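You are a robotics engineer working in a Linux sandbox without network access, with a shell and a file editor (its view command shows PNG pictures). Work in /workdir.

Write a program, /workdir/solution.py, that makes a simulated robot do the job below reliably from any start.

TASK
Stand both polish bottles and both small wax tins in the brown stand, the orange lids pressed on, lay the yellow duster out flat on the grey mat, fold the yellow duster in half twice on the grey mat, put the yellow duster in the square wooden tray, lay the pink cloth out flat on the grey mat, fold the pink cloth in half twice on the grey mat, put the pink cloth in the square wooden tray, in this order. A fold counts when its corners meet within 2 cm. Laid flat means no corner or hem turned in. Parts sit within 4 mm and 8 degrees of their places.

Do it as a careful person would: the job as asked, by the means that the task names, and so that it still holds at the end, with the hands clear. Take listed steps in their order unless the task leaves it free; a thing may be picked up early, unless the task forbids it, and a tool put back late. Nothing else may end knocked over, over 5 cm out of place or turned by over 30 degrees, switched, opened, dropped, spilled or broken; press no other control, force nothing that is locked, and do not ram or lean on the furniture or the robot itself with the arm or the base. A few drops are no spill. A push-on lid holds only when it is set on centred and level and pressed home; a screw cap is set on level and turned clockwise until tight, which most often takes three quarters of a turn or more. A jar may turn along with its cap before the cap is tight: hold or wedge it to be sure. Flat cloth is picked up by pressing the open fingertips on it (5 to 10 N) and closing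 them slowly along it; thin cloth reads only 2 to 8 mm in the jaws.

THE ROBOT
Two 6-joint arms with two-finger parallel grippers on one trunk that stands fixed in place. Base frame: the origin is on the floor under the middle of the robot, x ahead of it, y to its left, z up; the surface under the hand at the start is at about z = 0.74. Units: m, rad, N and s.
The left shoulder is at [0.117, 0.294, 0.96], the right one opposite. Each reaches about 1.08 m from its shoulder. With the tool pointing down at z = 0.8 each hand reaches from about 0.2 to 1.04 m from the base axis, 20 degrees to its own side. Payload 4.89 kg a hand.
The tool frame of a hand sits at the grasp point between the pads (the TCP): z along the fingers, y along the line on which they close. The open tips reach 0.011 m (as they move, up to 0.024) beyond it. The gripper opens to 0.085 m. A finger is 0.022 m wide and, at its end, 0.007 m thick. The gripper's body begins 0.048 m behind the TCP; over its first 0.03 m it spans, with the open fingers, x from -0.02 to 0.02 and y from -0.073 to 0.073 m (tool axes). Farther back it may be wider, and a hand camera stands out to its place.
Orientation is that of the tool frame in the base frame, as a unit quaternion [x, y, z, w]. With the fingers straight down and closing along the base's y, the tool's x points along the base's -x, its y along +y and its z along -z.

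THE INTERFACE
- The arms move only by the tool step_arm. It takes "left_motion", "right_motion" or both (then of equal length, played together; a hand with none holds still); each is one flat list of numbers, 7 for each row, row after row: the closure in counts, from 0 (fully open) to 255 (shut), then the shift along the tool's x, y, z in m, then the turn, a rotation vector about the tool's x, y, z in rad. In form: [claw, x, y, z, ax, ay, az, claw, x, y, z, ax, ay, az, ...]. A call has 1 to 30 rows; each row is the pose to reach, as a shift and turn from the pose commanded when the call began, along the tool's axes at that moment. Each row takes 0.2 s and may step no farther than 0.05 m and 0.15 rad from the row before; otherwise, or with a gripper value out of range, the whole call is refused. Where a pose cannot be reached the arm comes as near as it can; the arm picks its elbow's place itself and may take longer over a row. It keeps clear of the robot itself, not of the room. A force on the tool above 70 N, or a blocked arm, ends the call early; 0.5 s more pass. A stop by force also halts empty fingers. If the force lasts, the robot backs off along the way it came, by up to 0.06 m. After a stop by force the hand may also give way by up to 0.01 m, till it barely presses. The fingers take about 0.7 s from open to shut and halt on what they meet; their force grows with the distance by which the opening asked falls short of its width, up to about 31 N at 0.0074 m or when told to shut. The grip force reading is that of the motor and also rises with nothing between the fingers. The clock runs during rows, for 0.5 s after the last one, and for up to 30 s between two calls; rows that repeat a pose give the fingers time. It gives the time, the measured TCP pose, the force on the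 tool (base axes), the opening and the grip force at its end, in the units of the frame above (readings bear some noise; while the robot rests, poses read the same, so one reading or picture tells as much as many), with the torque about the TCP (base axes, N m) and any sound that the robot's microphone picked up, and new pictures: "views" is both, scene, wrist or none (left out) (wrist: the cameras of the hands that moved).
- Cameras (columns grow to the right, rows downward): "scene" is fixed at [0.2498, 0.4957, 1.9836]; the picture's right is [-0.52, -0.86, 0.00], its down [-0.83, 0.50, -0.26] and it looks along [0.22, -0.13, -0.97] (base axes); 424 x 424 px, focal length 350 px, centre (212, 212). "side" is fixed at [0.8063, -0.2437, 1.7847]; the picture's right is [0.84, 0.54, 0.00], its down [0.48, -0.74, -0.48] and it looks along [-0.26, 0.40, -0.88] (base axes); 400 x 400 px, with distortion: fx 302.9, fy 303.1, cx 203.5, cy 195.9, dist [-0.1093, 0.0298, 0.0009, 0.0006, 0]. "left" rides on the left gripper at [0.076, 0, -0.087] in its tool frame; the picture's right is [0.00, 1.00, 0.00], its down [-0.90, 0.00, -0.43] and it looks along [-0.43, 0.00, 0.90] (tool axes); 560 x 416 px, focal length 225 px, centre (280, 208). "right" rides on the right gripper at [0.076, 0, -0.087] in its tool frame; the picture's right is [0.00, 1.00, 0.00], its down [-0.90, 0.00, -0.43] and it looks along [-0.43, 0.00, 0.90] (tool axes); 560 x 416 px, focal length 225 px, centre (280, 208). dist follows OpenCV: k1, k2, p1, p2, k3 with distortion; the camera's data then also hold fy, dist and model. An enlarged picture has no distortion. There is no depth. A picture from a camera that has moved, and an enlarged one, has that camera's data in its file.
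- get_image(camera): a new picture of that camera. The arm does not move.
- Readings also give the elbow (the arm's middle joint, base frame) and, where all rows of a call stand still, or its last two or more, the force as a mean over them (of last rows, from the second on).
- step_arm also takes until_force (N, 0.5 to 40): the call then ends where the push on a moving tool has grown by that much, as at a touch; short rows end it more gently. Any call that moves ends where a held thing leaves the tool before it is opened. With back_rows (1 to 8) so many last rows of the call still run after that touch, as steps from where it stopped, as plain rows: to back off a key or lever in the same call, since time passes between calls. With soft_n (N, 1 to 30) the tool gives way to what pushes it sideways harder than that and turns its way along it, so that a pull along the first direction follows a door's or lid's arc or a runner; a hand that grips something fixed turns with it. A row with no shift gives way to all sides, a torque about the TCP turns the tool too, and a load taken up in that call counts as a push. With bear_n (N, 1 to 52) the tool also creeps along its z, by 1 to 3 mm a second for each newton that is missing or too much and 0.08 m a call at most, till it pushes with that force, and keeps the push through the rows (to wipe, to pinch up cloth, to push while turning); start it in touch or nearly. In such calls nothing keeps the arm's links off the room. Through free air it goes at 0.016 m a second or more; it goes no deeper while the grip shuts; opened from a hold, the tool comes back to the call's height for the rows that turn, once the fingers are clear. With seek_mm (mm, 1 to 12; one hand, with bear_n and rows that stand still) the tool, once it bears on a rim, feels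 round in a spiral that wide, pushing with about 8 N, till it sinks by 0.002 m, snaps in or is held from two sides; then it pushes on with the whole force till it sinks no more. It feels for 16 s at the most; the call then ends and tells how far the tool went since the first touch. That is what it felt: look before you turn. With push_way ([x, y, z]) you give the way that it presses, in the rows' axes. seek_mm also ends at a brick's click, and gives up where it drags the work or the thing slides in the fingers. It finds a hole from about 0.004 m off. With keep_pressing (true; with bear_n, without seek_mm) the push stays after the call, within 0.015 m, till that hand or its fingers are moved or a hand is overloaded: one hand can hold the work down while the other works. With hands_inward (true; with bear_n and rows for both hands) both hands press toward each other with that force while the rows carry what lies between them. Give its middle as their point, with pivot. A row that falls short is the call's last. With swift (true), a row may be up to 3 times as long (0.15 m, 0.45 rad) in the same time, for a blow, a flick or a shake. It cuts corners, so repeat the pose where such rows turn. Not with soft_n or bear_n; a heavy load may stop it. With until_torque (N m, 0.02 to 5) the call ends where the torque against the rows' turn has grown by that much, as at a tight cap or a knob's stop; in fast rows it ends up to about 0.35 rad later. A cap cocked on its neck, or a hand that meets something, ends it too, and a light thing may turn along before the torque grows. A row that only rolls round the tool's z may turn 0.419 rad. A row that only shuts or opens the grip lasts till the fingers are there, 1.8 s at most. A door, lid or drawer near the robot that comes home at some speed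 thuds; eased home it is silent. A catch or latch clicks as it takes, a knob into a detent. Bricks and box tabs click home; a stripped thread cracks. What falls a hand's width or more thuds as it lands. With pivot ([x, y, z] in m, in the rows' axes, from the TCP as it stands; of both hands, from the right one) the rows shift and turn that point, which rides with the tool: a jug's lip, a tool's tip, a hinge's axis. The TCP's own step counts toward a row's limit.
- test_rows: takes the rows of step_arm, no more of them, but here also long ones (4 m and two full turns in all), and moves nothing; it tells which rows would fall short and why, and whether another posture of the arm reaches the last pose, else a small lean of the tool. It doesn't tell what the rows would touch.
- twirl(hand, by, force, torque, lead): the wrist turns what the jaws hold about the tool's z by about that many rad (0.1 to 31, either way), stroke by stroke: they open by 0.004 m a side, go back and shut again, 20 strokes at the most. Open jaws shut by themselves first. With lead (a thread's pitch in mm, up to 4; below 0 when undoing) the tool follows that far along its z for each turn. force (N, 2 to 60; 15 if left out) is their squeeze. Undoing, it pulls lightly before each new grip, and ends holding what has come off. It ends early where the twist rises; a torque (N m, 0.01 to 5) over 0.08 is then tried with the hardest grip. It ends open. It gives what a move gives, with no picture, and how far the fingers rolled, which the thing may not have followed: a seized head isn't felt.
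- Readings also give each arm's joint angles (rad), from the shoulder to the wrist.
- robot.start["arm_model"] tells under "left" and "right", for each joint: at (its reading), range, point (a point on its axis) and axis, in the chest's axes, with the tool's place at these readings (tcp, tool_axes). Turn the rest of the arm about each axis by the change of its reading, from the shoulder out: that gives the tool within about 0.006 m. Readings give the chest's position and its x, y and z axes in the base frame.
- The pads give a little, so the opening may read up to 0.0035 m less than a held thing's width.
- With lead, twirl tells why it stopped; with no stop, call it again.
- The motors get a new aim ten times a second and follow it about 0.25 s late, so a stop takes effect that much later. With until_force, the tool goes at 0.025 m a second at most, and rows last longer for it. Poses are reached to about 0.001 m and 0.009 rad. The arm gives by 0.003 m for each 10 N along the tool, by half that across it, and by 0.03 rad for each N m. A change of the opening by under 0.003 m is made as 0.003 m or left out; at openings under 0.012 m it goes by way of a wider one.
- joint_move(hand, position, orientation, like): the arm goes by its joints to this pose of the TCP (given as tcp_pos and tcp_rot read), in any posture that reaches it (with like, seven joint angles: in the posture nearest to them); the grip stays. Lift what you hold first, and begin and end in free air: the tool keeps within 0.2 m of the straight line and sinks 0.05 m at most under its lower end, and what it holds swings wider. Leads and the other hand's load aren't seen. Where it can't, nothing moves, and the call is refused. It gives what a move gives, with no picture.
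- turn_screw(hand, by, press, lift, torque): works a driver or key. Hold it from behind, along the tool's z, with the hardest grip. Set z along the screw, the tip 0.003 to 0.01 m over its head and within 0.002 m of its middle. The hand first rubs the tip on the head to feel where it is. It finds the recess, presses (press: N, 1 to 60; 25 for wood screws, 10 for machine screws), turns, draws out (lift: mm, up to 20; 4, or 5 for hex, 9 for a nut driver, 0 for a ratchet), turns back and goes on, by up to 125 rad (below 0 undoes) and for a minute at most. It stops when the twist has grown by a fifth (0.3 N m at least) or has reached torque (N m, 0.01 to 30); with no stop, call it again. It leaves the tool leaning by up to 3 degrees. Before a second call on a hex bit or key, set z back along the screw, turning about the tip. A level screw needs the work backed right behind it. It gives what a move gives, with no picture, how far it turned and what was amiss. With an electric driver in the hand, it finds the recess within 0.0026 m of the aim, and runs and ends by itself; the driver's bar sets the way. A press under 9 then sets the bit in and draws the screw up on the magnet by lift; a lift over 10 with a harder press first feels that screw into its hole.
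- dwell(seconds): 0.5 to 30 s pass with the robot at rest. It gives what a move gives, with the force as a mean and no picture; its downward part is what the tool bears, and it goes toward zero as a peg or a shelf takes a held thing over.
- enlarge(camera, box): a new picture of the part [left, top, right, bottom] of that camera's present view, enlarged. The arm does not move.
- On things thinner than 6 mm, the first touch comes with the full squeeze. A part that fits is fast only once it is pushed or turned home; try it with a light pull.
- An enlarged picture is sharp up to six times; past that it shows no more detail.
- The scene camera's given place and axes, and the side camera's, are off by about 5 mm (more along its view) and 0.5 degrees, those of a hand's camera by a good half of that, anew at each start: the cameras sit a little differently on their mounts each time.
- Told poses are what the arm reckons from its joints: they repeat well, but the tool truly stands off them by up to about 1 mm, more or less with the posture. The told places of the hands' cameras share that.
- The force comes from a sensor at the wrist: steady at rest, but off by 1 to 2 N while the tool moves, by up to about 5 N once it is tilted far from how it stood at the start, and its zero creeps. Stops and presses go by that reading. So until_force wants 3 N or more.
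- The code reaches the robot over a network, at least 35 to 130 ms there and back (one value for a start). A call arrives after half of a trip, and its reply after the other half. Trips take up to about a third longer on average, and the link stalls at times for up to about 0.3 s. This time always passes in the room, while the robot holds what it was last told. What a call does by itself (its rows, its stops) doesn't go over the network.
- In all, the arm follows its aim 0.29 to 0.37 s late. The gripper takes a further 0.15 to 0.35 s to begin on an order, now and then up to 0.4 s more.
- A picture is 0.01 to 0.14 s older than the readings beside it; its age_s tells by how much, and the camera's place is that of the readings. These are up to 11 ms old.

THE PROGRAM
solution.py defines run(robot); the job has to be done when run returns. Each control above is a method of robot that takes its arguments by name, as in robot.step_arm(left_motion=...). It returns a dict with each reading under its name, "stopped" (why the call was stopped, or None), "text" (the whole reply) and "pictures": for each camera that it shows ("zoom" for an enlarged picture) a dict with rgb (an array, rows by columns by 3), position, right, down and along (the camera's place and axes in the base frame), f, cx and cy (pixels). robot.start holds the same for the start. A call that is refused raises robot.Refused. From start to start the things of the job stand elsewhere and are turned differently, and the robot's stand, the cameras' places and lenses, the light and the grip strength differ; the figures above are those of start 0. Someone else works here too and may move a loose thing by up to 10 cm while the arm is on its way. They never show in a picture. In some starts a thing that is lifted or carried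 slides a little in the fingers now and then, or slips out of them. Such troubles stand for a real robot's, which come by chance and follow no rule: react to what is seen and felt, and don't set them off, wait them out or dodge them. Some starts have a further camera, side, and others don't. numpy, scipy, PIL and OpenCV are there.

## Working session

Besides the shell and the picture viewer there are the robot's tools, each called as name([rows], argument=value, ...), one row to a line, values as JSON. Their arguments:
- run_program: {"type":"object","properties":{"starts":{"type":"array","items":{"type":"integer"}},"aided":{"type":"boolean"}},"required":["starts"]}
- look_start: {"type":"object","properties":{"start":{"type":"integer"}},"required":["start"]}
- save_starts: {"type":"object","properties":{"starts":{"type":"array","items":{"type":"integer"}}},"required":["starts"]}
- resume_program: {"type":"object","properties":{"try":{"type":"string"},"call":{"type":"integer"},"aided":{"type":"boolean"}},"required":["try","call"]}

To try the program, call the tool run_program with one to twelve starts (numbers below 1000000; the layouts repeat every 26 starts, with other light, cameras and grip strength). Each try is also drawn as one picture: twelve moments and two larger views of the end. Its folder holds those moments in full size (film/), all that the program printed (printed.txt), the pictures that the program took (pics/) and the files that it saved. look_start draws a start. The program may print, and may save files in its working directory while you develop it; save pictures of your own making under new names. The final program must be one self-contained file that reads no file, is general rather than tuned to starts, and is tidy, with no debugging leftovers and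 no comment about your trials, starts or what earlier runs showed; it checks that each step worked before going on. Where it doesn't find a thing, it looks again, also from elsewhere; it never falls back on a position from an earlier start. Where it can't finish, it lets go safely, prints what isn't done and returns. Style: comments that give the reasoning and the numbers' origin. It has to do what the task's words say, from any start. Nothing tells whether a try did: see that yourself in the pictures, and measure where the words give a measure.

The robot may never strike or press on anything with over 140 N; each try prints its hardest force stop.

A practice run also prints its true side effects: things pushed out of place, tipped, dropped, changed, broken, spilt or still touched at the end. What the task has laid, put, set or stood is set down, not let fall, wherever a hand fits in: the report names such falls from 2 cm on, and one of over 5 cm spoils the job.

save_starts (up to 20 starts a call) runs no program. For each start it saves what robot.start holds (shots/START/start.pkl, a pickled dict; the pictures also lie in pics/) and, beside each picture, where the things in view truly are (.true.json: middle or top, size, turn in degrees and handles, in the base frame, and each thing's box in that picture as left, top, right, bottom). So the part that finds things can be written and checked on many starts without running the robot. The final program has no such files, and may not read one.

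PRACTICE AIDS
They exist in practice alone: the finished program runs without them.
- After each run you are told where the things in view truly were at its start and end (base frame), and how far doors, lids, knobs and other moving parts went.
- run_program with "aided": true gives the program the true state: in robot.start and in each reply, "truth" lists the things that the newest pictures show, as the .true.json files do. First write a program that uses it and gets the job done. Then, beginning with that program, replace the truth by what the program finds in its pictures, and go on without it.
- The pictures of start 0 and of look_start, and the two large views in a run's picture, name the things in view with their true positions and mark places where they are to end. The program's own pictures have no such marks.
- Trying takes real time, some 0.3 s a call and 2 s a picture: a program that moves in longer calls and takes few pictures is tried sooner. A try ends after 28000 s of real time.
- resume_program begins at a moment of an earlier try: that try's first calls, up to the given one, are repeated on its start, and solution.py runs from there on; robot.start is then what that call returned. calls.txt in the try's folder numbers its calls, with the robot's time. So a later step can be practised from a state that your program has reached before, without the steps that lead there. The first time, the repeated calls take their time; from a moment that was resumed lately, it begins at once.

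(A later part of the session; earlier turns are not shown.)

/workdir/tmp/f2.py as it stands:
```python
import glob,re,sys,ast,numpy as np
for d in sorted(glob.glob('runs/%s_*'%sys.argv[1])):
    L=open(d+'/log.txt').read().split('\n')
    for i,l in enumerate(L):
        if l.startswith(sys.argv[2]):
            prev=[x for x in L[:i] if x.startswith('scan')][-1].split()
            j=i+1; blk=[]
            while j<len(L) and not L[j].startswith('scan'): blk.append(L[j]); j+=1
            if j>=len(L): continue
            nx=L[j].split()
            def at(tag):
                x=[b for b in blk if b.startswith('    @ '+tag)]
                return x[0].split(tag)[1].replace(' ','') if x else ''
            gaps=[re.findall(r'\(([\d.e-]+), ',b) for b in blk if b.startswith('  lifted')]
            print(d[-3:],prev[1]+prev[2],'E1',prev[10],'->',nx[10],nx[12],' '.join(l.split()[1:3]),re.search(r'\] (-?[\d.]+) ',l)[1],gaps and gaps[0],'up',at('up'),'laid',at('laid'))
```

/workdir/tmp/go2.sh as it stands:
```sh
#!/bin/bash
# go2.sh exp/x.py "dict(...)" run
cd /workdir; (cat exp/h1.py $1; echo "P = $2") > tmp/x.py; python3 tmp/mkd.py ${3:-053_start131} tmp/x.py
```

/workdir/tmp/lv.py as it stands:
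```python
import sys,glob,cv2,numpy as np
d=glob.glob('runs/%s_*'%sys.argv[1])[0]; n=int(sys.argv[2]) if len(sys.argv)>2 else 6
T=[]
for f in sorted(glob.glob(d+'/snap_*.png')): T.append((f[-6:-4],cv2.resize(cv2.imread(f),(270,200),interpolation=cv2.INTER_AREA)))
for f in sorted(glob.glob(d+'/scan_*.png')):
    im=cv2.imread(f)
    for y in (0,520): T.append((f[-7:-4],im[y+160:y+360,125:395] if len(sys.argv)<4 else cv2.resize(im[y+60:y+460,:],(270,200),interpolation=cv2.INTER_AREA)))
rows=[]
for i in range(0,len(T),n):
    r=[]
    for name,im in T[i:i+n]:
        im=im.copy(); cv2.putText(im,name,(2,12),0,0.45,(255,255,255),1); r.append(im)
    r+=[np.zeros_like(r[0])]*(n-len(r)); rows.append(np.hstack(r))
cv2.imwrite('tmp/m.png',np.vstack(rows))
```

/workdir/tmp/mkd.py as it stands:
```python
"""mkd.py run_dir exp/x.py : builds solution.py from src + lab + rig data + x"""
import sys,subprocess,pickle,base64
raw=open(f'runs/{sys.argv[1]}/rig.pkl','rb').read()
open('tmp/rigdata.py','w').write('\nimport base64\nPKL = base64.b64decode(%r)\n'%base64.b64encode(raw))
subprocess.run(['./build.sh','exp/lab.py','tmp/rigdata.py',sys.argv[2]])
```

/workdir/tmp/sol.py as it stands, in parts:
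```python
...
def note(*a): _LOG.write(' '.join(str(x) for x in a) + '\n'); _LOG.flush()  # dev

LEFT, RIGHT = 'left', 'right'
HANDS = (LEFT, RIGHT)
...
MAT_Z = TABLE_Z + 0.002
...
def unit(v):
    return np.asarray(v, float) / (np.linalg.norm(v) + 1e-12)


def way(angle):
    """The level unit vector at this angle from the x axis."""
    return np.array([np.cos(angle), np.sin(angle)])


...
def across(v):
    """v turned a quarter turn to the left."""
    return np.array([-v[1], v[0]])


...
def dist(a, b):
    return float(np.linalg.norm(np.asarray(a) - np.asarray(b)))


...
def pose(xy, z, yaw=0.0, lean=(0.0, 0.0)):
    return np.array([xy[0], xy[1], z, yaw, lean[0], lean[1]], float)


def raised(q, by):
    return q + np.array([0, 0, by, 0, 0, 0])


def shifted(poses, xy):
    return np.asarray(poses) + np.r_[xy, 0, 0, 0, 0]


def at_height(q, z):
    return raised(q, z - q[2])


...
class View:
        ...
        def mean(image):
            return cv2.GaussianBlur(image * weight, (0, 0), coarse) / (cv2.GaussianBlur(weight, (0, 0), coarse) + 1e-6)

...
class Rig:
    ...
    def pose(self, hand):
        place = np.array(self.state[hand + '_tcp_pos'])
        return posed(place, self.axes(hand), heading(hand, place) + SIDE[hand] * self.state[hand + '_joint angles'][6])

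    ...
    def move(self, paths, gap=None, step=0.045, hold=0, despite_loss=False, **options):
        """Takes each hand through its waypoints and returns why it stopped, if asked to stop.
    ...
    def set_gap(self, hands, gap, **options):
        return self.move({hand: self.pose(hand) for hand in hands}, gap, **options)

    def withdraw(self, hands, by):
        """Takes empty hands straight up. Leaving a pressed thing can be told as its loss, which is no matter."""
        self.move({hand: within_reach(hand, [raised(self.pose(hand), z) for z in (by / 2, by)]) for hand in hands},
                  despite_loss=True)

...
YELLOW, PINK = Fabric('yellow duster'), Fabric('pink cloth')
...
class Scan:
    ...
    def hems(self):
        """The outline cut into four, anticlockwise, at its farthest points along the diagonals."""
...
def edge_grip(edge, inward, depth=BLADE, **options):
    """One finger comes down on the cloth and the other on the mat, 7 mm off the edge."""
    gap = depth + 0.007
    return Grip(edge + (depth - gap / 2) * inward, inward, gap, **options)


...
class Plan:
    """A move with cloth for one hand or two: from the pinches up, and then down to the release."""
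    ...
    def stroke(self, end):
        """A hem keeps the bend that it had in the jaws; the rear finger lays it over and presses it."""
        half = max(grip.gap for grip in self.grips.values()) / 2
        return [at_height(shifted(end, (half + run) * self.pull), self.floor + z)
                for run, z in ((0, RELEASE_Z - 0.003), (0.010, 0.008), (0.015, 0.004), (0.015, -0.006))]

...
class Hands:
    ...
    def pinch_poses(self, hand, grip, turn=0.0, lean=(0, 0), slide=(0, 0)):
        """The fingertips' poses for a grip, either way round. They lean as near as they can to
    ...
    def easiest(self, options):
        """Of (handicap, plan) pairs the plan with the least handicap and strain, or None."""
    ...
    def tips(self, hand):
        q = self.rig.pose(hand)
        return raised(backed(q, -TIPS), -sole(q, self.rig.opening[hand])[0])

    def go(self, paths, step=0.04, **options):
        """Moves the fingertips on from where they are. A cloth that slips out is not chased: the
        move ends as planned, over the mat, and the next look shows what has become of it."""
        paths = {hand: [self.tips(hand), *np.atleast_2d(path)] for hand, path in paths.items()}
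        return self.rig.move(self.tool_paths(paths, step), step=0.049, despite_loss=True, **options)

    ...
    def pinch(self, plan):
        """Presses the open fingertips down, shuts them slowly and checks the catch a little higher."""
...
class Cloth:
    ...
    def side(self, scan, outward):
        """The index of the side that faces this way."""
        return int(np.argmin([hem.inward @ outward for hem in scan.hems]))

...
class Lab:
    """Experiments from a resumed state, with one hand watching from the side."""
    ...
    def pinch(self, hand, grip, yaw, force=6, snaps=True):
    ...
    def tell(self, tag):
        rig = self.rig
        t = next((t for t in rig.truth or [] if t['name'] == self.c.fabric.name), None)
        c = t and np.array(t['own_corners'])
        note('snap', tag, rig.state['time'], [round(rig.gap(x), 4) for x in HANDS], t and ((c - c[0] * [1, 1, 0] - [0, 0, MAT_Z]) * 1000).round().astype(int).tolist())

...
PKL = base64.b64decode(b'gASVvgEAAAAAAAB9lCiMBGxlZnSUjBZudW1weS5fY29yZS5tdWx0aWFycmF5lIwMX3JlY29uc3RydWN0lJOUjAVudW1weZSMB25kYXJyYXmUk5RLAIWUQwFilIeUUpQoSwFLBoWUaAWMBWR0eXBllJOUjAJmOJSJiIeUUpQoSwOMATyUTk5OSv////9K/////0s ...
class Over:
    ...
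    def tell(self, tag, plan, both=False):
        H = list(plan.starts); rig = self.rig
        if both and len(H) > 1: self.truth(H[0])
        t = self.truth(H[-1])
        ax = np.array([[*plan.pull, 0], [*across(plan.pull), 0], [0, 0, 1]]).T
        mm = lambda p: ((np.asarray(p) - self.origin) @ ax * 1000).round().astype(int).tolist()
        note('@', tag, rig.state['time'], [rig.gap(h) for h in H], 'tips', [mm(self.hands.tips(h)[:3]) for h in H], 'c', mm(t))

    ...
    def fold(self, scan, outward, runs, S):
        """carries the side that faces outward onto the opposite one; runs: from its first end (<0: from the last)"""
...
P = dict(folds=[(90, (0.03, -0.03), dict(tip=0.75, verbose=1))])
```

View /workdir/tmp/m.png

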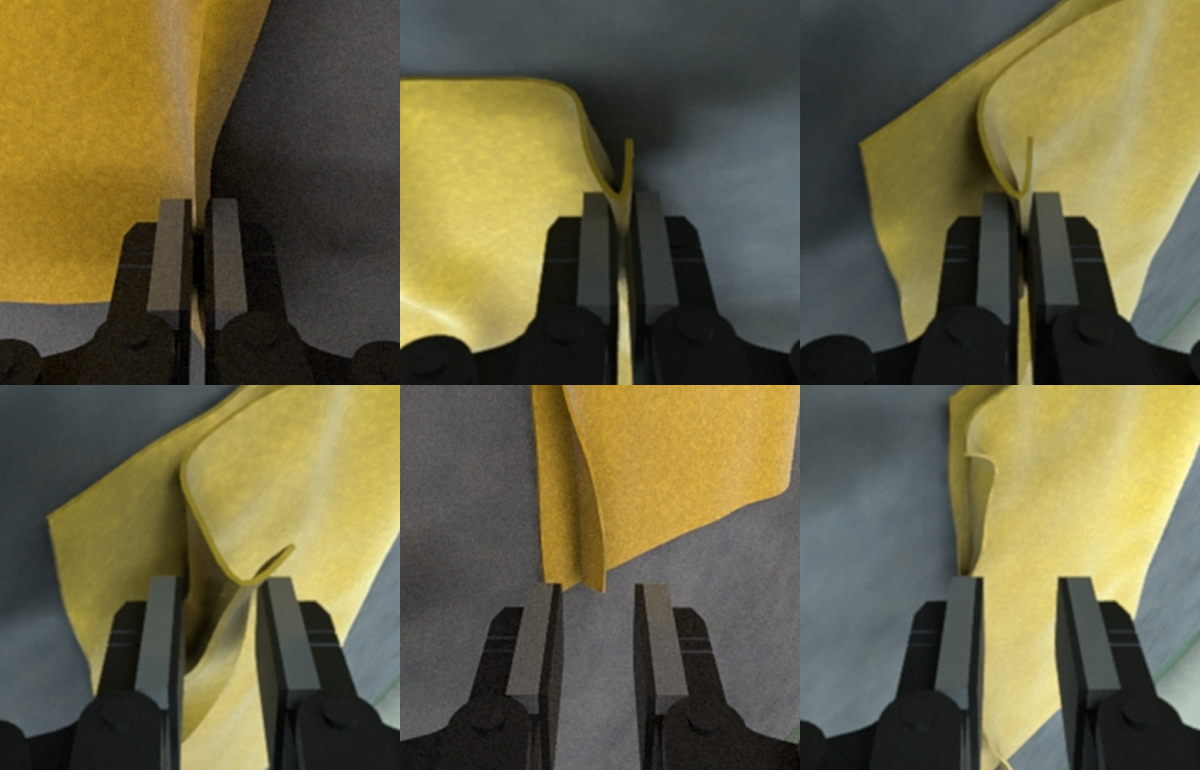

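```bash
cd /workdir; ls runs/047_*/ runs/054_*/; head -3 runs/047_*/calls.txt runs/054_*/calls.txt; grep -n "scan\|FOLD" runs/037_start113/log.txt | cut -c1-220 | head -20; head -3 runs/047_*/log.txt | cut -c1-250; cat tmp/go.sh; tail -20 exp/f2.py
```

```text
runs/047_start113/:
calls.txt
film
film.png
log.txt
pics
printed.txt
snap_00.png
snap_01.png
snap_02.png
snap_03.png
snap_04.png
snap_05.png
solution.py

runs/054_start131/:
calls.txt
film
film.png
log.txt
pics
printed.txt
scan_y01.pkl
scan_y01.png
scan_y02.pkl
scan_y02.png
snap_00.png
snap_01.png
snap_02.png
snap_03.png
snap_04.png
snap_05.png
snap_06.png
snap_07.png
snap_08.png
solution.py
==> runs/047_start113/calls.txt <==
1 1.6 s step_arm
2 4.3 s step_arm
3 4.4 s get_image

==> runs/054_start131/calls.txt <==
1 2.0 s step_arm
2 5.2 s step_arm
3 5.2 s get_image
113:scan y 1 274.4 404 area 0.0168 open 0.19 e1 157 e2 216 [0.0, 0.0, 0.0, 0.0, 0.0, 0.0, 0.0, 0.0] [[0.472, 0.739, 0.743], [0.523, 0.826, 0.741], [0.427, 0.95, 0.755], [0.488, 0.778, 0.763]]
122:scan y 2 324.1 595 area 0.0141 open 0.18 e1 124 e2 133 [0.0, 0.0, 0.16, 0.0, 0.0, 0.0] [[0.618, 0.566, 0.753], [0.542, 0.56, 0.766], [0.639, 0.648, 0.743], [0.534, 0.582, 0.745]]
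130:scan y 3 367.5 748 area 0.0392 open 0.45 e1 182 e2 368 [1.0, 0.17, 1.0, 0.0, 1.0, 0.0, 0.0] [[0.699, 0.299, 0.743], [0.552, 0.354, 0.743], [0.503, 0.61, 0.743], [0.556, 0.436, 0.744]]
140:scan y 4 415.5 882 area 0.0908 open 0.98 e1 296 e2 434 [0.99, 1.0, 0.99, 0.9] [[0.711, 0.191, 0.743], [0.416, 0.197, 0.743], [0.414, 0.508, 0.743], [0.71, 0.499, 0.743]]
142:FOLD1 0.253 span 0.261 [0. 1.] 0.02 [array([0., 0.]), array([0., 0.])]
153:scan y 5 459.9 1001 area 0.0461 open 0.51 e1 11 e2 300 [0.92, 0.04, 0.21, 0.43] [[0.724, 0.304, 0.745], [0.43, 0.314, 0.745], [0.424, 0.321, 0.745], [0.72, 0.314, 0.743]]
155:FOLD2 0.02 0.046 0.11 [-1.  0.] 0.03 ['left'] [array([ 0., -0.])]
166:scan y 6 502.9 1142 area 0.0234 open 0.27 e1 33 e2 53 [0.0, 0.97, 0.0, 0.0, 0.11, 0.0] [[0.647, 0.242, 0.744], [0.614, 0.28, 0.749], [0.643, 0.295, 0.743], [0.645, 0.258, 0.745]]
167:UNFOLD 0.142
180:scan y 7 549.4 1283 area 0.0470 open 0.54 e1 225 e2 416 [0.25, 0.0, 0.0, 0.03, 0.0, 0.02, 0.0, 0.0] [[0.58, 0.638, 0.752], [0.574, 0.413, 0.75], [0.686, 0.236, 0.743], [0.526, 0.37, 0.743]]
190:scan y 8 610.9 1459 area 0.0726 open 0.80 e1 267 e2 390 [0.1, 0.0, 0.0, 0.0, 0.13, 0.68] [[0.697, 0.507, 0.755], [0.672, 0.241, 0.743], [0.377, 0.285, 0.743], [0.479, 0.42, 0.748]]
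199:scan y 9 668.9 1594 area 0.0892 open 0.97 e1 282 e2 418 [0.14, 0.04, 0.32, 0.17] [[0.831, 0.522, 0.759], [0.835, 0.242, 0.744], [0.548, 0.215, 0.743], [0.532, 0.497, 0.743]]
203:scan y 10 691.5 1633 area 0.0901 open 0.98 e1 282 e2 421 [0.79, 0.59, 0.0, 0.57, 0.06, 0.02] [[0.723, 0.478, 0.759], [0.748, 0.198, 0.743], [0.439, 0.168, 0.743], [0.435, 0.447, 0.743]]
207:scan y 11 714.0 1673 area 0.0899 open 0.98 e1 283 e2 421 [0.0, 0.14, 0.59, 0.37] [[0.84, 0.482, 0.758], [0.847, 0.199, 0.743], [0.557, 0.171, 0.743], [0.537, 0.453, 0.743]]
212:scan y 12 739.8 1721 area 0.0898 open 0.98 e1 283 e2 421 [0.02, 0.0, 0.17, 0.75, 0.54] [[0.84, 0.482, 0.758], [0.851, 0.207, 0.743], [0.557, 0.171, 0.743], [0.537, 0.453, 0.743]]
217:scan y 13 763.1 1762 area 0.0903 open 0.98 e1 283 e2 421 [0.58, 0.0, 0.0, 0.14, 0.89] [[0.84, 0.482, 0.758], [0.853, 0.211, 0.743], [0.557, 0.171, 0.743], [0.537, 0.453, 0.743]]
221:scan y 14 785.3 1800 area 0.0906 open 0.99 e1 281 e2 419 [0.92, 0.03, 0.0, 0.13, 0.26] [[0.814, 0.542, 0.759], [0.827, 0.27, 0.743], [0.535, 0.23, 0.743], [0.516, 0.51, 0.743]]
226:scan y 15 808.6 1833 area 0.0901 open 0.99 e1 286 e2 419 [0.01, 0.0, 0.54, 0.84, 0.69] [[0.814, 0.542, 0.759], [0.827, 0.27, 0.743], [0.535, 0.23, 0.743], [0.513, 0.515, 0.743]]
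231:scan y 16 831.3 1866 area 0.0906 open 0.99 e1 286 e2 423 [0.01, 0.0, 0.0, 0.17, 0.96, 0.93] [[0.816, 0.546, 0.757], [0.827, 0.27, 0.743], [0.535, 0.23, 0.743], [0.513, 0.515, 0.743]]
245:scan y 17 875.8 1967 area 0.0914 open 0.99 e1 290 e2 428 [0.63, 0.86, 0.15, 0.0, 0.97] [[0.724, 0.5, 0.756], [0.726, 0.21, 0.743], [0.412, 0.208, 0.743], [0.43, 0.484, 0.743]]
  plans 12 0.73
{'gap': 0.04, 'force': 10, 'stop': 0.01, 'ic': 0.036, 'io': 0.014, 'tip': 1.1}
@ tent 472.2 [0.0097, 0.0084] [2.4, 3.5] [0.7429, 0.7418] [[-133, 68, 3], [131, 57, 3], [138, 50, 4], [-130, 59, 1]] 272 272
#!/bin/bash
# go.sh exp/x.py "dict(...)"
cd /workdir; (cat $1; echo "P = $2") > tmp/x.py; python3 tmp/mkd.py ${3:-024_start29} tmp/x.py


def run(robot):
    L = Lab(robot, PKL, YELLOW, (0.575, 0.385)); rig, hands, c = L.rig, L.hands, L.c
    V.update(P); V['peek'] = True
    c.open_side = way(-np.pi / 2)
    c.fold_again(c.scan())
    c.stow(c.scan())
    c.scan()
```

```bash
cd /workdir; grep -n " 459\.\| 460\.\| 46[1-6]\." runs/037_start113/calls.txt; cat > exp/h3.py <<'E'


class End(Over):
    def vee(self, scan, outward, insets, S):
        """takes the end that faces outward, lays the other half upside down and the held half on it"""
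        c, hands, rig = self.c, self.hands, self.rig
        k = c.side(scan, outward); hem, far = scan.hems[k], scan.hems[(k + 2) % 4]
        first = (hem.ends[0] - hem.ends[1]) @ c.open_side > 0
        runs = [r if first else hem.length - r for r in insets]
        corner = hem.ends[0 if first else 1]
        depth = S.get('depth', 0.029)
        grips = [edge_grip(hem.at(r), hem.inward, depth, tilt=S.get('tilt', 0), force=S.get('force', 6)) for r in runs]
        full = dist(hem.middle, far.middle); L = full - depth
        d = hem.inward; drag = S.get('drag', 0.07)
        self.origin = np.r_[corner, MAT_Z]
        def options():
            for hs in ([HANDS, HANDS[::-1]] if len(grips) == 2 else [(LEFT,), (RIGHT,)]):
                G = dict(zip(hs, grips))
                for apart in (0, 0.2, 0.35)[:2 * len(grips) - 1]:
                    mid = np.mean([g.xy for g in grips], axis=0)
                    for starts in itertools.product(*[hands.pinch_poses(h, g, 0, -apart * unit(g.xy - mid)) for h, g in G.items()]):
                        plan = Plan(G, dict(zip(G, starts)), {}, {}, -d, hem=True)
                        for h, q in plan.starts.items():
                            at = lambda s, z: pose(q[:2] + s * d, MAT_Z + z, q[3], q[4:] + G[h].tilt * G[h].inward)
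                            s0 = S.get('s0', 0.0)
                            plan.up[h] = [at(0.05, 0.12), at(s0 + 0.04, 0.22), at(s0, L + 0.04)]
                            half = full / 2
                            plan.down[h] = [at(s0, L + 0.025), at(s0 + 0.2 * drag, L - 0.003), at(s0 + drag, 0.9 * L), at(s0 + drag + 0.55 * half, L - 0.62 * half), at(s0 + drag + 0.95 * half, L - 0.95 * half)]
                        yield apart, plan
        plan = hands.easiest(options())
        note('VEE', S, list(plan.starts), round(full, 3), [q[3:].round(2) for q in plan.starts.values()])
        S.setdefault('follow', 0)
        self.pinch(plan, S)
        hands.go(plan.up, 0.03); self.tell('up', plan)
        hands.go(plan.down, 0.025); self.tell('half', plan)
        t = np.array(next(t for t in rig.truth if t['name'] == c.fabric.name)['own_corners'])
        target = t[np.argsort(t[:, 2])[:2], :2].mean(axis=0)
        paths = {}
        for h, g in plan.grips.items():
            here = hands.tips(h)
            goal = target + ((g.xy - corner) @ across(d)) * across(d) + (depth - S.get('past', 0.0)) * d
            paths[h] = [at_height(shifted(here, u * (goal - here[:2])), MAT_Z + 0.018 + w * (here[2] - MAT_Z - 0.018)) for u, w in ((0.3, 0.88), (0.6, 0.6), (0.85, 0.25), (1, 0))]
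        self.origin = np.r_[target, MAT_Z]
        hands.go(paths, 0.015); self.tell('laid', plan, True)
        H = list(plan.starts)
        rig.set_gap(H, grips[0].gap, despite_loss=True); self.tell('opened', plan)
        plan.floor = MAT_Z + 0.004
        hands.go({h: plan.stroke(hands.tips(h)) for h in H}, 0.005, until_force=4); self.tell('stroked', plan)
        rig.withdraw(H, 0.06); self.tell('gone', plan, True)
        c.place = target + 0.075 * d - 0.075 * c.open_side
        return c.scan()

    def flip(self, scan, outward, insets, S):
        hem = scan.hems[self.c.side(scan, outward)]
        first = (hem.ends[0] - hem.ends[1]) @ self.c.open_side > 0
        S.setdefault('follow', 0)
        return self.fold(scan, outward, [r if first else -r for r in insets], S)

    def release(self, plan, S):
        rig, hands, H = self.rig, self.hands, list(plan.starts)
        rig.move({h: raised(rig.pose(h), 0.004) for h in H}, S.get('open', 0.03), despite_loss=True)
        self.tell('opened', plan)
        half = S.get('open', 0.03) / 2
        hands.go({h: [at_height(shifted(hands.tips(h), (half + run) * plan.pull), MAT_Z + z) for run, z in S.get('stroke', ((0.0, 0.016), (0.012, 0.013), (0.018, 0.008), (0.018, -0.004)))] for h in H}, 0.005, until_force=4)
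        self.tell('stroked', plan)
        rig.withdraw(H, 0.06); self.tell('gone', plan, True)


def run(robot):
    L = Lab(robot, PKL, YELLOW, (0.575, 0.385)); rig, hands, c = L.rig, L.hands, L.c
    o = End(L); scan = c.scan(); c.open_side = way(-np.pi / 2)
    scan = getattr(o, P['mode'])(scan, way(np.radians(P['out'])), P['insets'], P)
E
tmp/go2.sh exp/h3.py "dict(mode='vee', out=180, insets=(0.055,))" 037_start113
```

```text
266:266 459.9 s step_arm
267:267 459.9 s enlarge
268:268 463.9 s step_arm
269:269 465.0 s step_arm
```

resume_program(try="037_start113", call=267, aided=true)

```text
start 113: the program ran to its end; ended at 516 s after 39 calls; force stops 0; side effects: none; picture: runs/055_start113/film.png
truly, at the start (base frame, m): small wax tin middle [0.36, 0.072, 0.758], turned 33.0 degrees; polish bottle middle [0.481, 0.022, 0.783], turned -169.0 degrees; small wax tin middle [0.563, 0.095, 0.758], turned -160.0 degrees; polish bottle middle [0.541, -0.034, 0.783], turned -99.0 degrees; orange tin lid middle [0.469, 0.096, 0.747], turned 127.0 degrees; orange tin lid middle [0.432, -0.102, 0.747], turned 65.0 degrees; yellow duster middle [0.475, 0.861, 0.761], its own corners [[0.472, 0.739, 0.743], [0.523, 0.826, 0.741], [0.427, 0.95, 0.755], [0.488, 0.778, 0.763]], 19% lying open; grey mat top [0.655, 0.405, 0.742], turned -90.0 degrees; cloth tray top [0.831, -0.023, 0.747], turned -90.0 degrees; pink cloth middle [0.726, 0.82, 0.763], its own corners [[0.723, 0.935, 0.751], [0.726, 0.842, 0.741], [0.691, 0.797, 0.767], [0.702, 0.894, 0.742]], 24% lying open; brown polish stand middle [0.64, -0.006, 0.755], turned -90.0 degrees; square wooden tray middle [0.831, -0.023, 0.757], turned -90.0 degrees
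truly, at the end (base frame, m): small wax tin middle [0.641, 0.086, 0.772], turned 33.0 degrees; polish bottle middle [0.641, -0.048, 0.797], turned -170.0 degrees; small wax tin middle [0.641, 0.016, 0.772], turned -82.0 degrees; polish bottle middle [0.64, -0.106, 0.797], turned -103.0 degrees; orange tin lid middle [0.642, 0.016, 0.787], turned 125.0 degrees; orange tin lid middle [0.641, 0.086, 0.786], turned 68.0 degrees; yellow duster middle [0.534, 0.412, 0.758], its own corners [[0.46, 0.339, 0.75], [0.448, 0.375, 0.743], [0.503, 0.411, 0.752], [0.45, 0.373, 0.743]], 22% lying open; grey mat top [0.655, 0.405, 0.742], turned -90.0 degrees; cloth tray top [0.831, -0.023, 0.747], turned -90.0 degrees; pink cloth middle [0.726, 0.82, 0.763], its own corners [[0.723, 0.935, 0.751], [0.726, 0.842, 0.741], [0.691, 0.797, 0.767], [0.702, 0.894, 0.742]], 24% lying open; brown polish stand middle [0.64, -0.006, 0.755], turned -90.0 degrees; square wooden tray middle [0.831, -0.023, 0.757], turned -90.0 degrees; orange t-shirt middle [0.605, -0.344, 0.752], its own corners (two of the hem, then the upper outer ends) [[0.411, -0.341, 0.745], [0.407, -0.354, 0.765], [0.559, -0.426, 0.759], [0.554, -0.264, 0.759]], the middle of its top edge [0.715, -0.358, 0.759], 37% lying open
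```

```bash
cd /workdir; cat runs/055_*/log.txt; python3 tmp/lv.py 055 4 x
```

```text
scan y 1 468.1 14 area 0.0459 open 0.51 e1 11 e2 300 [1.0, 0.14, 0.13, 0.41] [[0.724, 0.304, 0.745], [0.43, 0.314, 0.745], [0.424, 0.321, 0.745], [0.72, 0.314, 0.743]]
  plans 4 0.15
VEE {'mode': 'vee', 'out': 180, 'insets': (0.055,)} ['left'] 0.294 [array([1.5, 0. , 0. ])]
@ lifted 486.8 [0.0027] tips [[-4, -55, 20]] c [[-273, -14, 3], [13, -16, 16], [22, -14, 3], [-268, -23, 1]]
@ up 490.0 [0.0027] tips [[-10, -55, 305]] c [[-21, -11, 38], [9, -17, 302], [14, -49, 250], [-11, -56, 39]]
@ half 493.8 [0.0027] tips [[-220, -55, 126]] c [[-33, -30, 8], [-206, -15, 120], [-188, -55, 74], [-24, -61, 1]]
@ laid 497.6 [0.0027] tips [[-29, -54, 18]] c [[-4, 15, 8], [-8, -21, 13], [-39, -59, 4], [7, -19, 1]]
@ opened 499.2 [0.0357] tips [[-29, -54, 18]] c [[-5, 15, 8], [-10, -28, 6], [-40, -59, 4], [7, -20, 1]]
@ stroked 502.6 [0.0357] tips [[3, -54, 1]] c [[-4, 14, 8], [11, -23, 4], [-48, -58, 7], [7, -21, 1]]
@ gone 503.8 [0.0357] tips [[4, -54, 61]] c [[-4, 14, 8], [10, -21, 1], [-43, -61, 10], [8, -20, 1]]
scan y 2 515.6 186 area 0.0188 open 0.22 e1 66 e2 84 [0.01, 0.0, 0.0, 0.0, 0.0, 0.0] [[0.46, 0.339, 0.75], [0.448, 0.375, 0.743], [0.503, 0.411, 0.752], [0.45, 0.373, 0.743]]
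```

View /workdir/tmp/m.png

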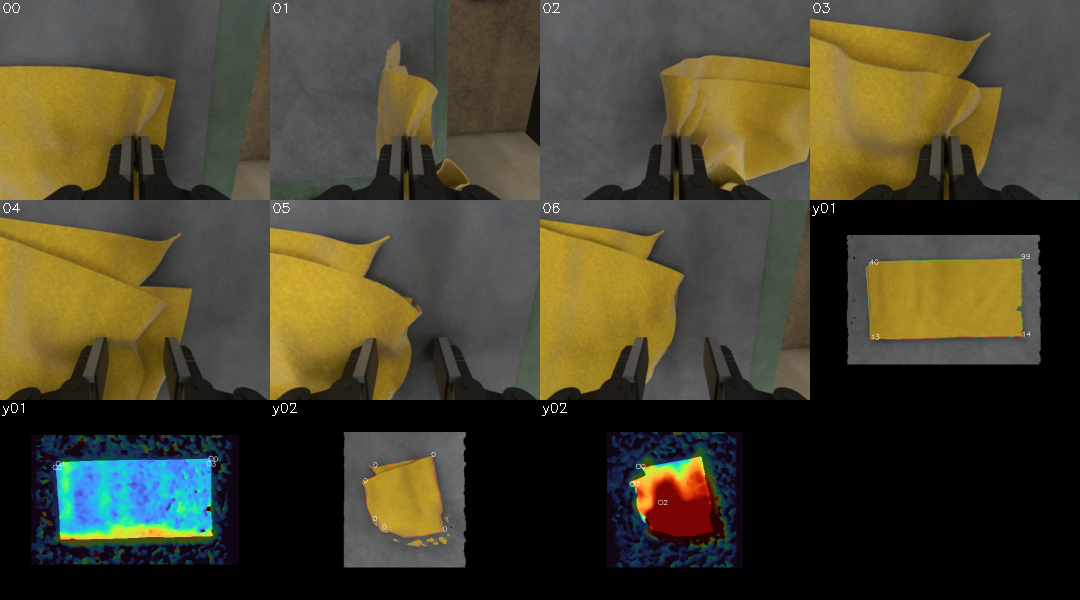

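```bash
cd /workdir; tmp/go2.sh exp/h3.py "dict(mode='vee', out=180, insets=(0.055,), tilt=-0.12)" 037_start113
```

```text
(no output)
```

resume_program(try="037_start113", call=267, aided=true)

```text
start 113: the program ran to its end; ended at 517 s after 41 calls; force stops 0; side effects: none; picture: runs/056_start113/film.png
truly, at the start (base frame, m): small wax tin middle [0.36, 0.072, 0.758], turned 33.0 degrees; polish bottle middle [0.481, 0.022, 0.783], turned -169.0 degrees; small wax tin middle [0.563, 0.095, 0.758], turned -160.0 degrees; polish bottle middle [0.541, -0.034, 0.783], turned -99.0 degrees; orange tin lid middle [0.469, 0.096, 0.747], turned 127.0 degrees; orange tin lid middle [0.432, -0.102, 0.747], turned 65.0 degrees; yellow duster middle [0.475, 0.861, 0.761], its own corners [[0.472, 0.739, 0.743], [0.523, 0.826, 0.741], [0.427, 0.95, 0.755], [0.488, 0.778, 0.763]], 19% lying open; grey mat top [0.655, 0.405, 0.742], turned -90.0 degrees; cloth tray top [0.831, -0.023, 0.747], turned -90.0 degrees; pink cloth middle [0.726, 0.82, 0.763], its own corners [[0.723, 0.935, 0.751], [0.726, 0.842, 0.741], [0.691, 0.797, 0.767], [0.702, 0.894, 0.742]], 24% lying open; brown polish stand middle [0.64, -0.006, 0.755], turned -90.0 degrees; square wooden tray middle [0.831, -0.023, 0.757], turned -90.0 degrees
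truly, at the end (base frame, m): small wax tin middle [0.641, 0.086, 0.772], turned 33.0 degrees; polish bottle middle [0.641, -0.048, 0.797], turned -170.0 degrees; small wax tin middle [0.641, 0.016, 0.772], turned -82.0 degrees; polish bottle middle [0.64, -0.106, 0.797], turned -103.0 degrees; orange tin lid middle [0.642, 0.016, 0.787], turned 125.0 degrees; orange tin lid middle [0.641, 0.086, 0.786], turned 68.0 degrees; yellow duster middle [0.489, 0.353, 0.754], its own corners [[0.382, 0.307, 0.754], [0.489, 0.311, 0.758], [0.4, 0.292, 0.744], [0.525, 0.308, 0.743]], 25% lying open; grey mat top [0.655, 0.405, 0.742], turned -90.0 degrees; cloth tray top [0.831, -0.023, 0.747], turned -90.0 degrees; pink cloth middle [0.726, 0.82, 0.763], its own corners [[0.723, 0.935, 0.751], [0.726, 0.842, 0.741], [0.691, 0.797, 0.767], [0.702, 0.894, 0.742]], 24% lying open; brown polish stand middle [0.64, -0.006, 0.755], turned -90.0 degrees; square wooden tray middle [0.831, -0.023, 0.757], turned -90.0 degrees; orange t-shirt middle [0.605, -0.344, 0.752], its own corners (two of the hem, then the upper outer ends) [[0.411, -0.341, 0.745], [0.407, -0.354, 0.765], [0.559, -0.426, 0.759], [0.554, -0.264, 0.759]], the middle of its top edge [0.715, -0.358, 0.759], 37% lying open
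```

```bash
cd /workdir; cat runs/056_*/log.txt; python3 tmp/lv.py 056 4 x
```

```text
scan y 1 468.1 16 area 0.0459 open 0.51 e1 11 e2 300 [0.97, 0.0, 0.06, 0.46, 0.64] [[0.724, 0.304, 0.745], [0.43, 0.314, 0.745], [0.424, 0.321, 0.745], [0.72, 0.314, 0.743]]
  plans 4 0.31
VEE {'mode': 'vee', 'out': 180, 'insets': (0.055,), 'tilt': -0.12} ['left'] 0.294 [array([1.5 , 0.13, 0.1 ])]
@ lifted 486.9 [0.0023] tips [[-4, -56, 20]] c [[-285, -6, 3], [3, -13, 8], [6, -10, 8], [-286, -21, 1]]
@ up 490.1 [0.0023] tips [[-11, -56, 305]] c [[68, -31, 42], [19, -35, 307], [117, -94, 93], [-122, -4, 3]]
@ half 493.9 [0.0023] tips [[-221, -56, 125]] c [[3, -9, 7], [-195, -23, 118], [-26, 9, 3], [-123, -4, 3]]
@ laid 497.5 [0.0023] tips [[-29, -56, 18]] c [[91, -12, 12], [-14, -13, 18], [66, 9, 1], [-48, -6, 1]]
@ opened 499.1 [0.0363] tips [[-29, -56, 18]] c [[93, -2, 11], [-14, -14, 23], [68, 15, 1], [-46, -8, 1]]
@ stroked 502.2 [0.0363] tips [[4, -56, 5]] c [[116, 3, 12], [16, -16, 21], [95, 19, 2], [-24, -8, 1]]
@ gone 503.4 [0.0363] tips [[4, -56, 65]] c [[117, 3, 12], [11, -8, 16], [98, 17, 2], [-26, -8, 1]]
scan y 2 517.0 173 area 0.0218 open 0.25 e1 126 e2 143 [0.0, 0.0, 0.0, 0.0, 0.0, 0.0, 0.0] [[0.382, 0.307, 0.754], [0.489, 0.311, 0.758], [0.4, 0.292, 0.744], [0.525, 0.308, 0.743]]
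```

View /workdir/tmp/m.png

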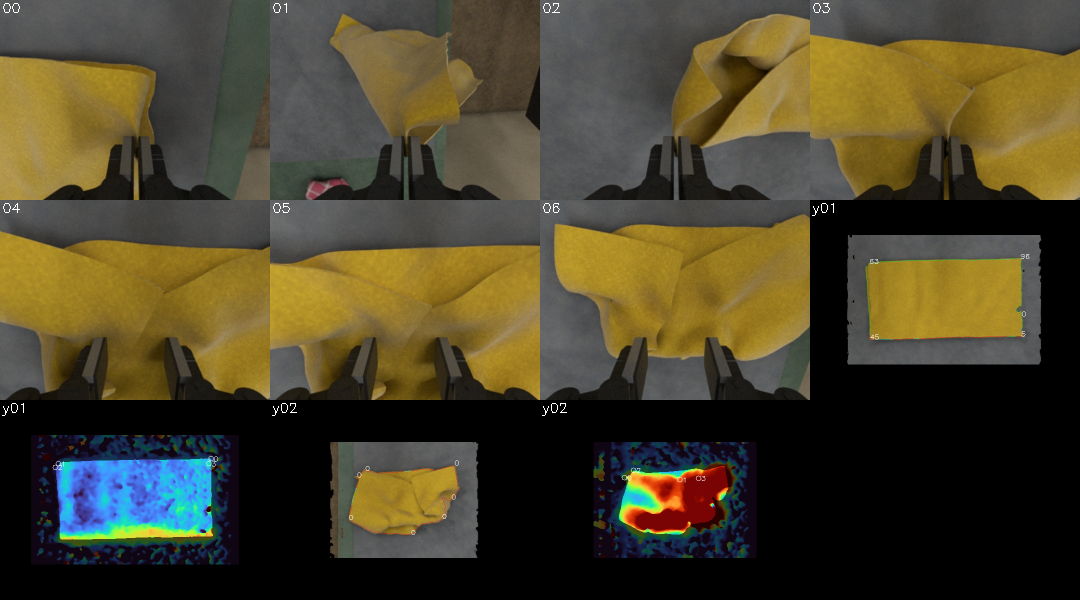

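```bash
cd /workdir; cat tmp/g1.py; python3 tmp/g1.py 053 FOLD2 | cut -c1-260; cat exp/f2.py | head -5; ls exp; cat exp/f1.py | head -70
```

```text
import sys,glob,re,ast,numpy as np
tag=sys.argv[2]
for d in sorted(glob.glob('runs/%s_*'%sys.argv[1])):
    L=open(d+'/log.txt').read().replace('array','').split('\n'); last=None
    for i,l in enumerate(L):
        if l.startswith('scan'): last=l
        if l.startswith(tag):
            j=next((k for k in range(i+1,len(L)) if L[k].startswith('scan')),None)
            if j is None: continue
            seg=L[i:j]
            e=lambda s: re.search(r'e1 (\d+) e2 (\d+)',s).groups()
            shut=next((s for s in seg if s.startswith('  shut')),''); lif=next((s for s in seg if s.startswith('  lifted')),''); laid=next((s for s in seg if s.startswith('  laid')),'')
            g=lambda s,k: [round(x[k]*1000,1) if k is not None else round(x*1000,1) for x in ast.literal_eval(s[s.index('['):])] if s else None
            w=last.split()
            o=[d[-3:],w[1]+w[2],'E',e(last)[0 if tag!='STOW' else 1],'->','/'.join(e(L[j])),'shut',g(shut,2),'lift',g(lif,0),'laid',g(laid,None), ' '.join(l.split()[1:3])]
            if len(sys.argv)>3:
                for t in sys.argv[3:]:
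                    s=next((s for s in seg if s.startswith('    @ '+t)),None)
                    if s: o+=[t,s[s.index('['):].replace(' ','').replace('],[',' ')]
            print(*o)
119 y14 E 16 -> 37/68 shut [7.9, 2.4] lift [3.5, 2.4] laid [3.3, 2.0] tip 1.1
119 y29 E 12 -> 110/149 shut [3.3, 3.5] lift [2.4, 3.5] laid [2.4, 3.3] tip 1.1
120 y5 E 17 -> 64/157 shut [2.3, 2.1] lift [2.3, 2.1] laid [2.3, 2.1] tip 0.9
120 y14 E 13 -> 16/185 shut [3.6, 2.1] lift [2.9, 2.1] laid [2.3, 2.1] tip 0.9
121 y6 E 9 -> 10/18 shut [3.2, 3.6] lift [3.2, 3.6] laid [3.2, 3.2] tip 0.9
121 p5 E 20 -> 16/24 shut [4.1, 3.2] lift [3.6, 2.7] laid [3.6, 2.7] tip 0.9
122 y10 E 23 -> 16/33 shut [3.2, 3.6] lift [2.7, 3.2] laid [2.7, 2.7] tip 1.1
122 p7 E 22 -> 14/18 shut [3.6, 4.0] lift [3.2, 4.0] laid [2.7, 3.6] tip 1.1
123 y11 E 33 -> 33/36 shut [3.6, 3.6] lift [3.2, 3.2] laid [2.9, 3.2] tip 0.6
123 p7 E 17 -> 86/222 shut [2.3, 2.3] lift [2.3, 2.0] laid [2.3, 2.0] tip 0.6
123 p18 E 23 -> 27/89 shut [2.3, 2.9] lift [2.3, 2.9] laid [2.3, 2.3] tip 0.6
124 y20 E 26 -> 21/26 shut [4.7, 3.6] lift [4.7, 3.6] laid [4.4, 3.1] tip 0.9
124 p6 E 17 -> 16/23 shut [4.4, 2.9] lift [4.4, 2.3] laid [3.6, 2.3] tip 0.9
125 y8 E 13 -> 97/123 shut [3.2, 2.3] lift [2.9, 2.3] laid [2.9, 2.3] tip 0.9
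125 y14 E 10 -> 18/23 shut [5.2, 3.2] lift [4.0, 2.3] laid [3.6, 2.3] tip 0.9
126 y10 E 21 -> 12/20 shut [3.5, 3.5] lift [3.2, 3.5] laid [3.2, 3.2] tip 1.1
126 p10 E 11 -> 16/73 shut [2.7, 2.7] lift [2.4, 2.7] laid [2.4, 2.4] tip 1.1
127 y8 E 25 -> 28/34 shut [3.6, 3.6] lift [3.2, 3.6] laid [3.2, 3.2] tip 1.1
127 y27 E 32 -> 17/52 shut [2.4, 3.6] lift [2.4, 3.2] laid [2.4, 2.7] tip 1.1
129 y9 E 12 -> 49/67 shut [6.0, 2.9] lift [3.6, 2.9] laid [3.2, 2.9] tip 0.9
131 y5 E 12 -> 23/28 shut [2.9, 3.8] lift [2.9, 3.5] laid [2.6, 3.2] tip 1.1
131 p8 E 17 -> 17/62 shut [4.8, 3.5] lift [3.8, 2.6] laid [3.5, 2.6] tip 1.1
131 p15 E 9 -> 11/21 shut [3.8, 3.5] lift [3.8, 3.5] laid [3.5, 3.5] tip 1.1
136 y13 E 16 -> 11/16 shut [4.0, 4.5] lift [4.0, 3.5] laid [3.5, 3.2] tip 1.1
136 p7 E 17 -> 22/27 shut [3.5, 4.0] lift [3.2, 3.5] laid [3.2, 3.2] tip 1.1


def run(robot):
    L = Lab(robot, PKL, YELLOW, (0.575, 0.385)); rig, hands, c = L.rig, L.hands, L.c
    V.update(P); V['peek'] = True
base.py
c1.py
c2.py
c3.py
d1.py
d2.py
d3.py
d4.py
e1.py
e2.py
e3.py
e4.py
e5.py
e6.py
e7.py
e8.py
e9.py
f1.py
f2.py
f3.py
h1.py
h2.py
h3.py
lab.py
q.py
s1.py
s2.py
s3.py


def run(robot):
    L = Lab(robot, PKL, YELLOW, (0.577, 0.364)); rig, hands, c = L.rig, L.hands, L.c
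    V.update(P)
    def truth(h=LEFT):
        im = rig.look(h, [110, 20, 450, 272]).rgb[:, :, ::-1]
        cv2.imwrite('snap_%02d.png' % L.n, im); L.n += 1
        return np.array(next(t for t in rig.truth if t['name'] == c.fabric.name)['own_corners'])
    def tell(tag, plan):
        H = list(plan.starts); t = truth(H[-1])
        mid = np.mean([hands.tips(h)[:3] for h in H], axis=0)
        d = t[:, None] - t
        note('@', tag, rig.state['time'], [rig.gap(h) for h in H], [rig.state[h + '_grip_force'] for h in H], ((t - mid) @ np.array([[*plan.pull, 0], [*across(plan.pull), 0], [0, 0, 1]]).T * 1000).round().astype(int).tolist(), round(np.linalg.norm(d[..., :2], axis=2).max() * 1000), round(np.linalg.norm(d, axis=2).max() * 1000))
    def finish(plan):
        H = list(plan.starts)
        hands.go(plan.up, 0.035); tell('up', plan)
        hands.go({h: plan.down[h][:3] for h in H}, 0.015)
        hands.go({h: plan.down[h][3:] for h in H}, 0.03); tell('laid', plan)
        rig.set_gap(H, 0.04, despite_loss=True); rig.withdraw(H, 0.07)
        c.place = np.mean([p[-1][:2] for p in plan.down.values()], axis=0) - 0.08 * plan.pull
        return c.scan()
    scan = c.scan(); ridge, closed = way(np.pi), way(np.pi / 2); note(P)
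    for kind, tip, drag in P['then']:
        k, j = c.side(scan, ridge), c.side(scan, closed)
        R, C = scan.hems[k], scan.hems[j]
        ridge, closed = -R.inward, -C.inward
        hem = R if kind == 'ridge' else C
        grip = Grip(hem.at(hem.length / 2) + P.get('inset', 0.013) * hem.inward, hem.inward, P.get('gap', 0.042), P.get('force', 10))
        length = ((scan.outline - hem.middle) @ hem.inward).max() - 0.015
        plan = hands.easiest((o[0] + abs(o[1].turn), o[1]) for h in HANDS for pull in way(np.arange(8) * np.pi / 4).T for o in hands.hangs({h: grip}, length, 0, c.line(pull, length, drag), pull, drag, tip=tip) if not o[1].leads(grip.inward))
        note('REHANG', kind, tip, list(plan.starts), plan.pull.round(2), round(plan.turn, 2), round(length, 3))
        hands.pinch(plan); tell('lifted', plan)
        scan = finish(plan)
        ridge, closed = way(bearing(ridge) + plan.turn), way(bearing(closed) + plan.turn)
```

```bash
cd /workdir; sed -n 1,110p src/10_arms.py
```

```text
# ---------------------------------------------------------------------------------------------
# Arm geometry
#
# A pose is six numbers: x, y, z, yaw, lean_x, lean_y. The tool points down, is turned by yaw and
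# then leaned so that the fingers point along the lean vector by its length in rad. At yaw 0 the
# jaws close along y and the camera is on the robot's side. Straight blends of such poses never
# wind the wrist past its stop, as blends of quaternions might.
# ---------------------------------------------------------------------------------------------
DOWN = np.diag([-1.0, 1.0, -1.0])
# Link lengths, read off robot.start["arm_model"].
SHOULDER = {hand: np.array([0.06, 0.42 * SIDE[hand], 0.96]) for hand in HANDS}
UPPER_ARM, FOREARM, INSET, WRIST, TOOL = 0.425, 0.392, 0.134, 0.0997, 0.2422
SPAN = (0.23, 0.803)    # shoulder to wrist: clear of the shoulder, and 2 % short of a straight arm
ROLL_LIMIT = 2.95       # the last joint stops at 3.05
# Balls (x, y, z, radius; tool axes) that cover fingers, knuckles, body, camera, cable box, wrist.
TOOL_BALLS = np.array([[0, 0, -0.01, 0.022], [0, 0.025, -0.055, 0.03], [0, -0.025, -0.055, 0.03],
                       [0, 0, -0.10, 0.043], [0.085, 0, -0.11, 0.035], [-0.05, 0, -0.11, 0.033],
                       [0, 0, -0.15, 0.045], [0, 0, -0.20, 0.045], [0, 0, -0.242, 0.05],
                       [0, 0, -0.275, 0.045]])


def pose(xy, z, yaw=0.0, lean=(0.0, 0.0)):
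    return np.array([xy[0], xy[1], z, yaw, lean[0], lean[1]], float)


def raised(q, by):
    return q + np.array([0, 0, by, 0, 0, 0])


def shifted(poses, xy):
    return np.asarray(poses) + np.r_[xy, 0, 0, 0, 0]


def at_height(q, z):
    return raised(q, z - q[2])


def frames(poses):
    """The tool's axes (as columns) for each pose."""
    q = np.atleast_2d(poses)
    zero = np.zeros(len(q))
    lean = Rotation.from_rotvec(np.column_stack([q[:, 5], -q[:, 4], zero]))
    return (lean * Rotation.from_rotvec(np.column_stack([zero, zero, q[:, 3]]))).as_matrix() @ DOWN


def posed(place, axes, rough_yaw):
    """The pose with this place and these axes; rough_yaw settles which whole turn it is in."""
    lean = unit(axes[:2, 2]) * np.arccos(np.clip(-axes[2, 2], -1, 1))
    level = Rotation.from_rotvec([-lean[1], lean[0], 0]).apply(axes[:, 0])
    return pose(place, place[2], rough_yaw + wrap(bearing(-level) - rough_yaw), lean)


def tipped(q, lean):
    """The pose with a further lean on top of its own."""
    return posed(q[:3], Rotation.from_rotvec([lean[1], -lean[0], 0]).as_matrix() @ frames(q)[0], q[3])


def heading(hand, xy):
    """Bearing of the arm's plane when its wrist is over xy; the wrist sits INSET off that plane."""
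    d = np.asarray(xy)[..., :2] - SHOULDER[hand][:2]
    inset = np.arcsin(np.minimum(1, INSET / np.linalg.norm(d, axis=-1)))
    return np.arctan2(d[..., 1], d[..., 0]) + SIDE[hand] * inset


class Posture:
    """Elbow-up inverse kinematics for a list of poses, with the arm as a chain of balls."""
    RADII = np.r_[TOOL_BALLS[:, 3], [0.047] * 11, [0.068] * 3, [0.062] * 5, 0.08]

    def __init__(self, hand, poses):
        self.shoulder = SHOULDER[hand]
        self.q = q = np.atleast_2d(poses)
        self.axes = axes = frames(q)
        self.wrist = q[:, :3] - TOOL * axes[:, :, 2]
        psi = heading(hand, self.wrist)
        self.ahead = np.column_stack([np.cos(psi), np.sin(psi), 0 * psi])
        normal = np.column_stack([-np.sin(psi), np.cos(psi), 0 * psi])
        self.outward = SIDE[hand] * normal
        link = np.cross(axes[:, :, 2], normal)
        self.link = link / np.linalg.norm(link, axis=1, keepdims=True)
        self.reach = self.wrist - WRIST * self.link + INSET * self.outward - self.shoulder
        self.span = np.linalg.norm(self.reach, axis=1)
        self.rough_roll = psi - q[:, 3]

    @cached_property
    def roll(self):
        x, z = self.axes[:, :, 0], self.axes[:, :, 2]
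        roll = np.arctan2(np.sum(np.cross(x, self.link) * z, axis=1), -np.sum(self.link * x, axis=1))
        return self.rough_roll + wrap(roll - self.rough_roll)

    @cached_property
    def centres(self):
        """Of the balls: tool, two wrist links, forearm, elbow, upper arm and the shoulder's cap."""
        bend = (UPPER_ARM ** 2 + self.span ** 2 - FOREARM ** 2) / (2 * UPPER_ARM * self.span)
        rise = np.arctan2(self.reach[:, 2], np.sum(self.reach * self.ahead, axis=1)) + np.arccos(np.clip(bend, -1, 1))
        upper = UPPER_ARM * (np.cos(rise)[:, None] * self.ahead + np.sin(rise)[:, None] * [0, 0, 1])
        elbow = self.shoulder + upper
        balls = [self.q[:, :3] + self.axes @ ball[:3] for ball in TOOL_BALLS]
        balls += [self.wrist - t * self.link for t in (0.05, 0.1, 0.125)]
        balls += [self.wrist - WRIST * self.link + t * self.outward for t in (0.06, 0.12, 0.16)]
        balls += [elbow + t * (self.reach - upper) for t in (0.17, 0.33, 0.5, 0.67, 0.83)]
        balls += [elbow - t * self.outward for t in (0.0, 0.08, 0.15)]
        balls += [elbow - INSET * self.outward - t * upper for t in (0.2, 0.4, 0.6, 0.8, 1.0)]
        return np.stack(balls + [self.shoulder - (INSET + 0.03) * self.outward], axis=1)

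    def in_reach(self):
        return (self.span > SPAN[0]) & (self.span < SPAN[1]) & (np.abs(self.roll) < ROLL_LIMIT)

    def room(self, corner, boxes=()):
        """Clearance to the two walls that meet at corner, to boxes and, fingers aside, to the bench."""
```

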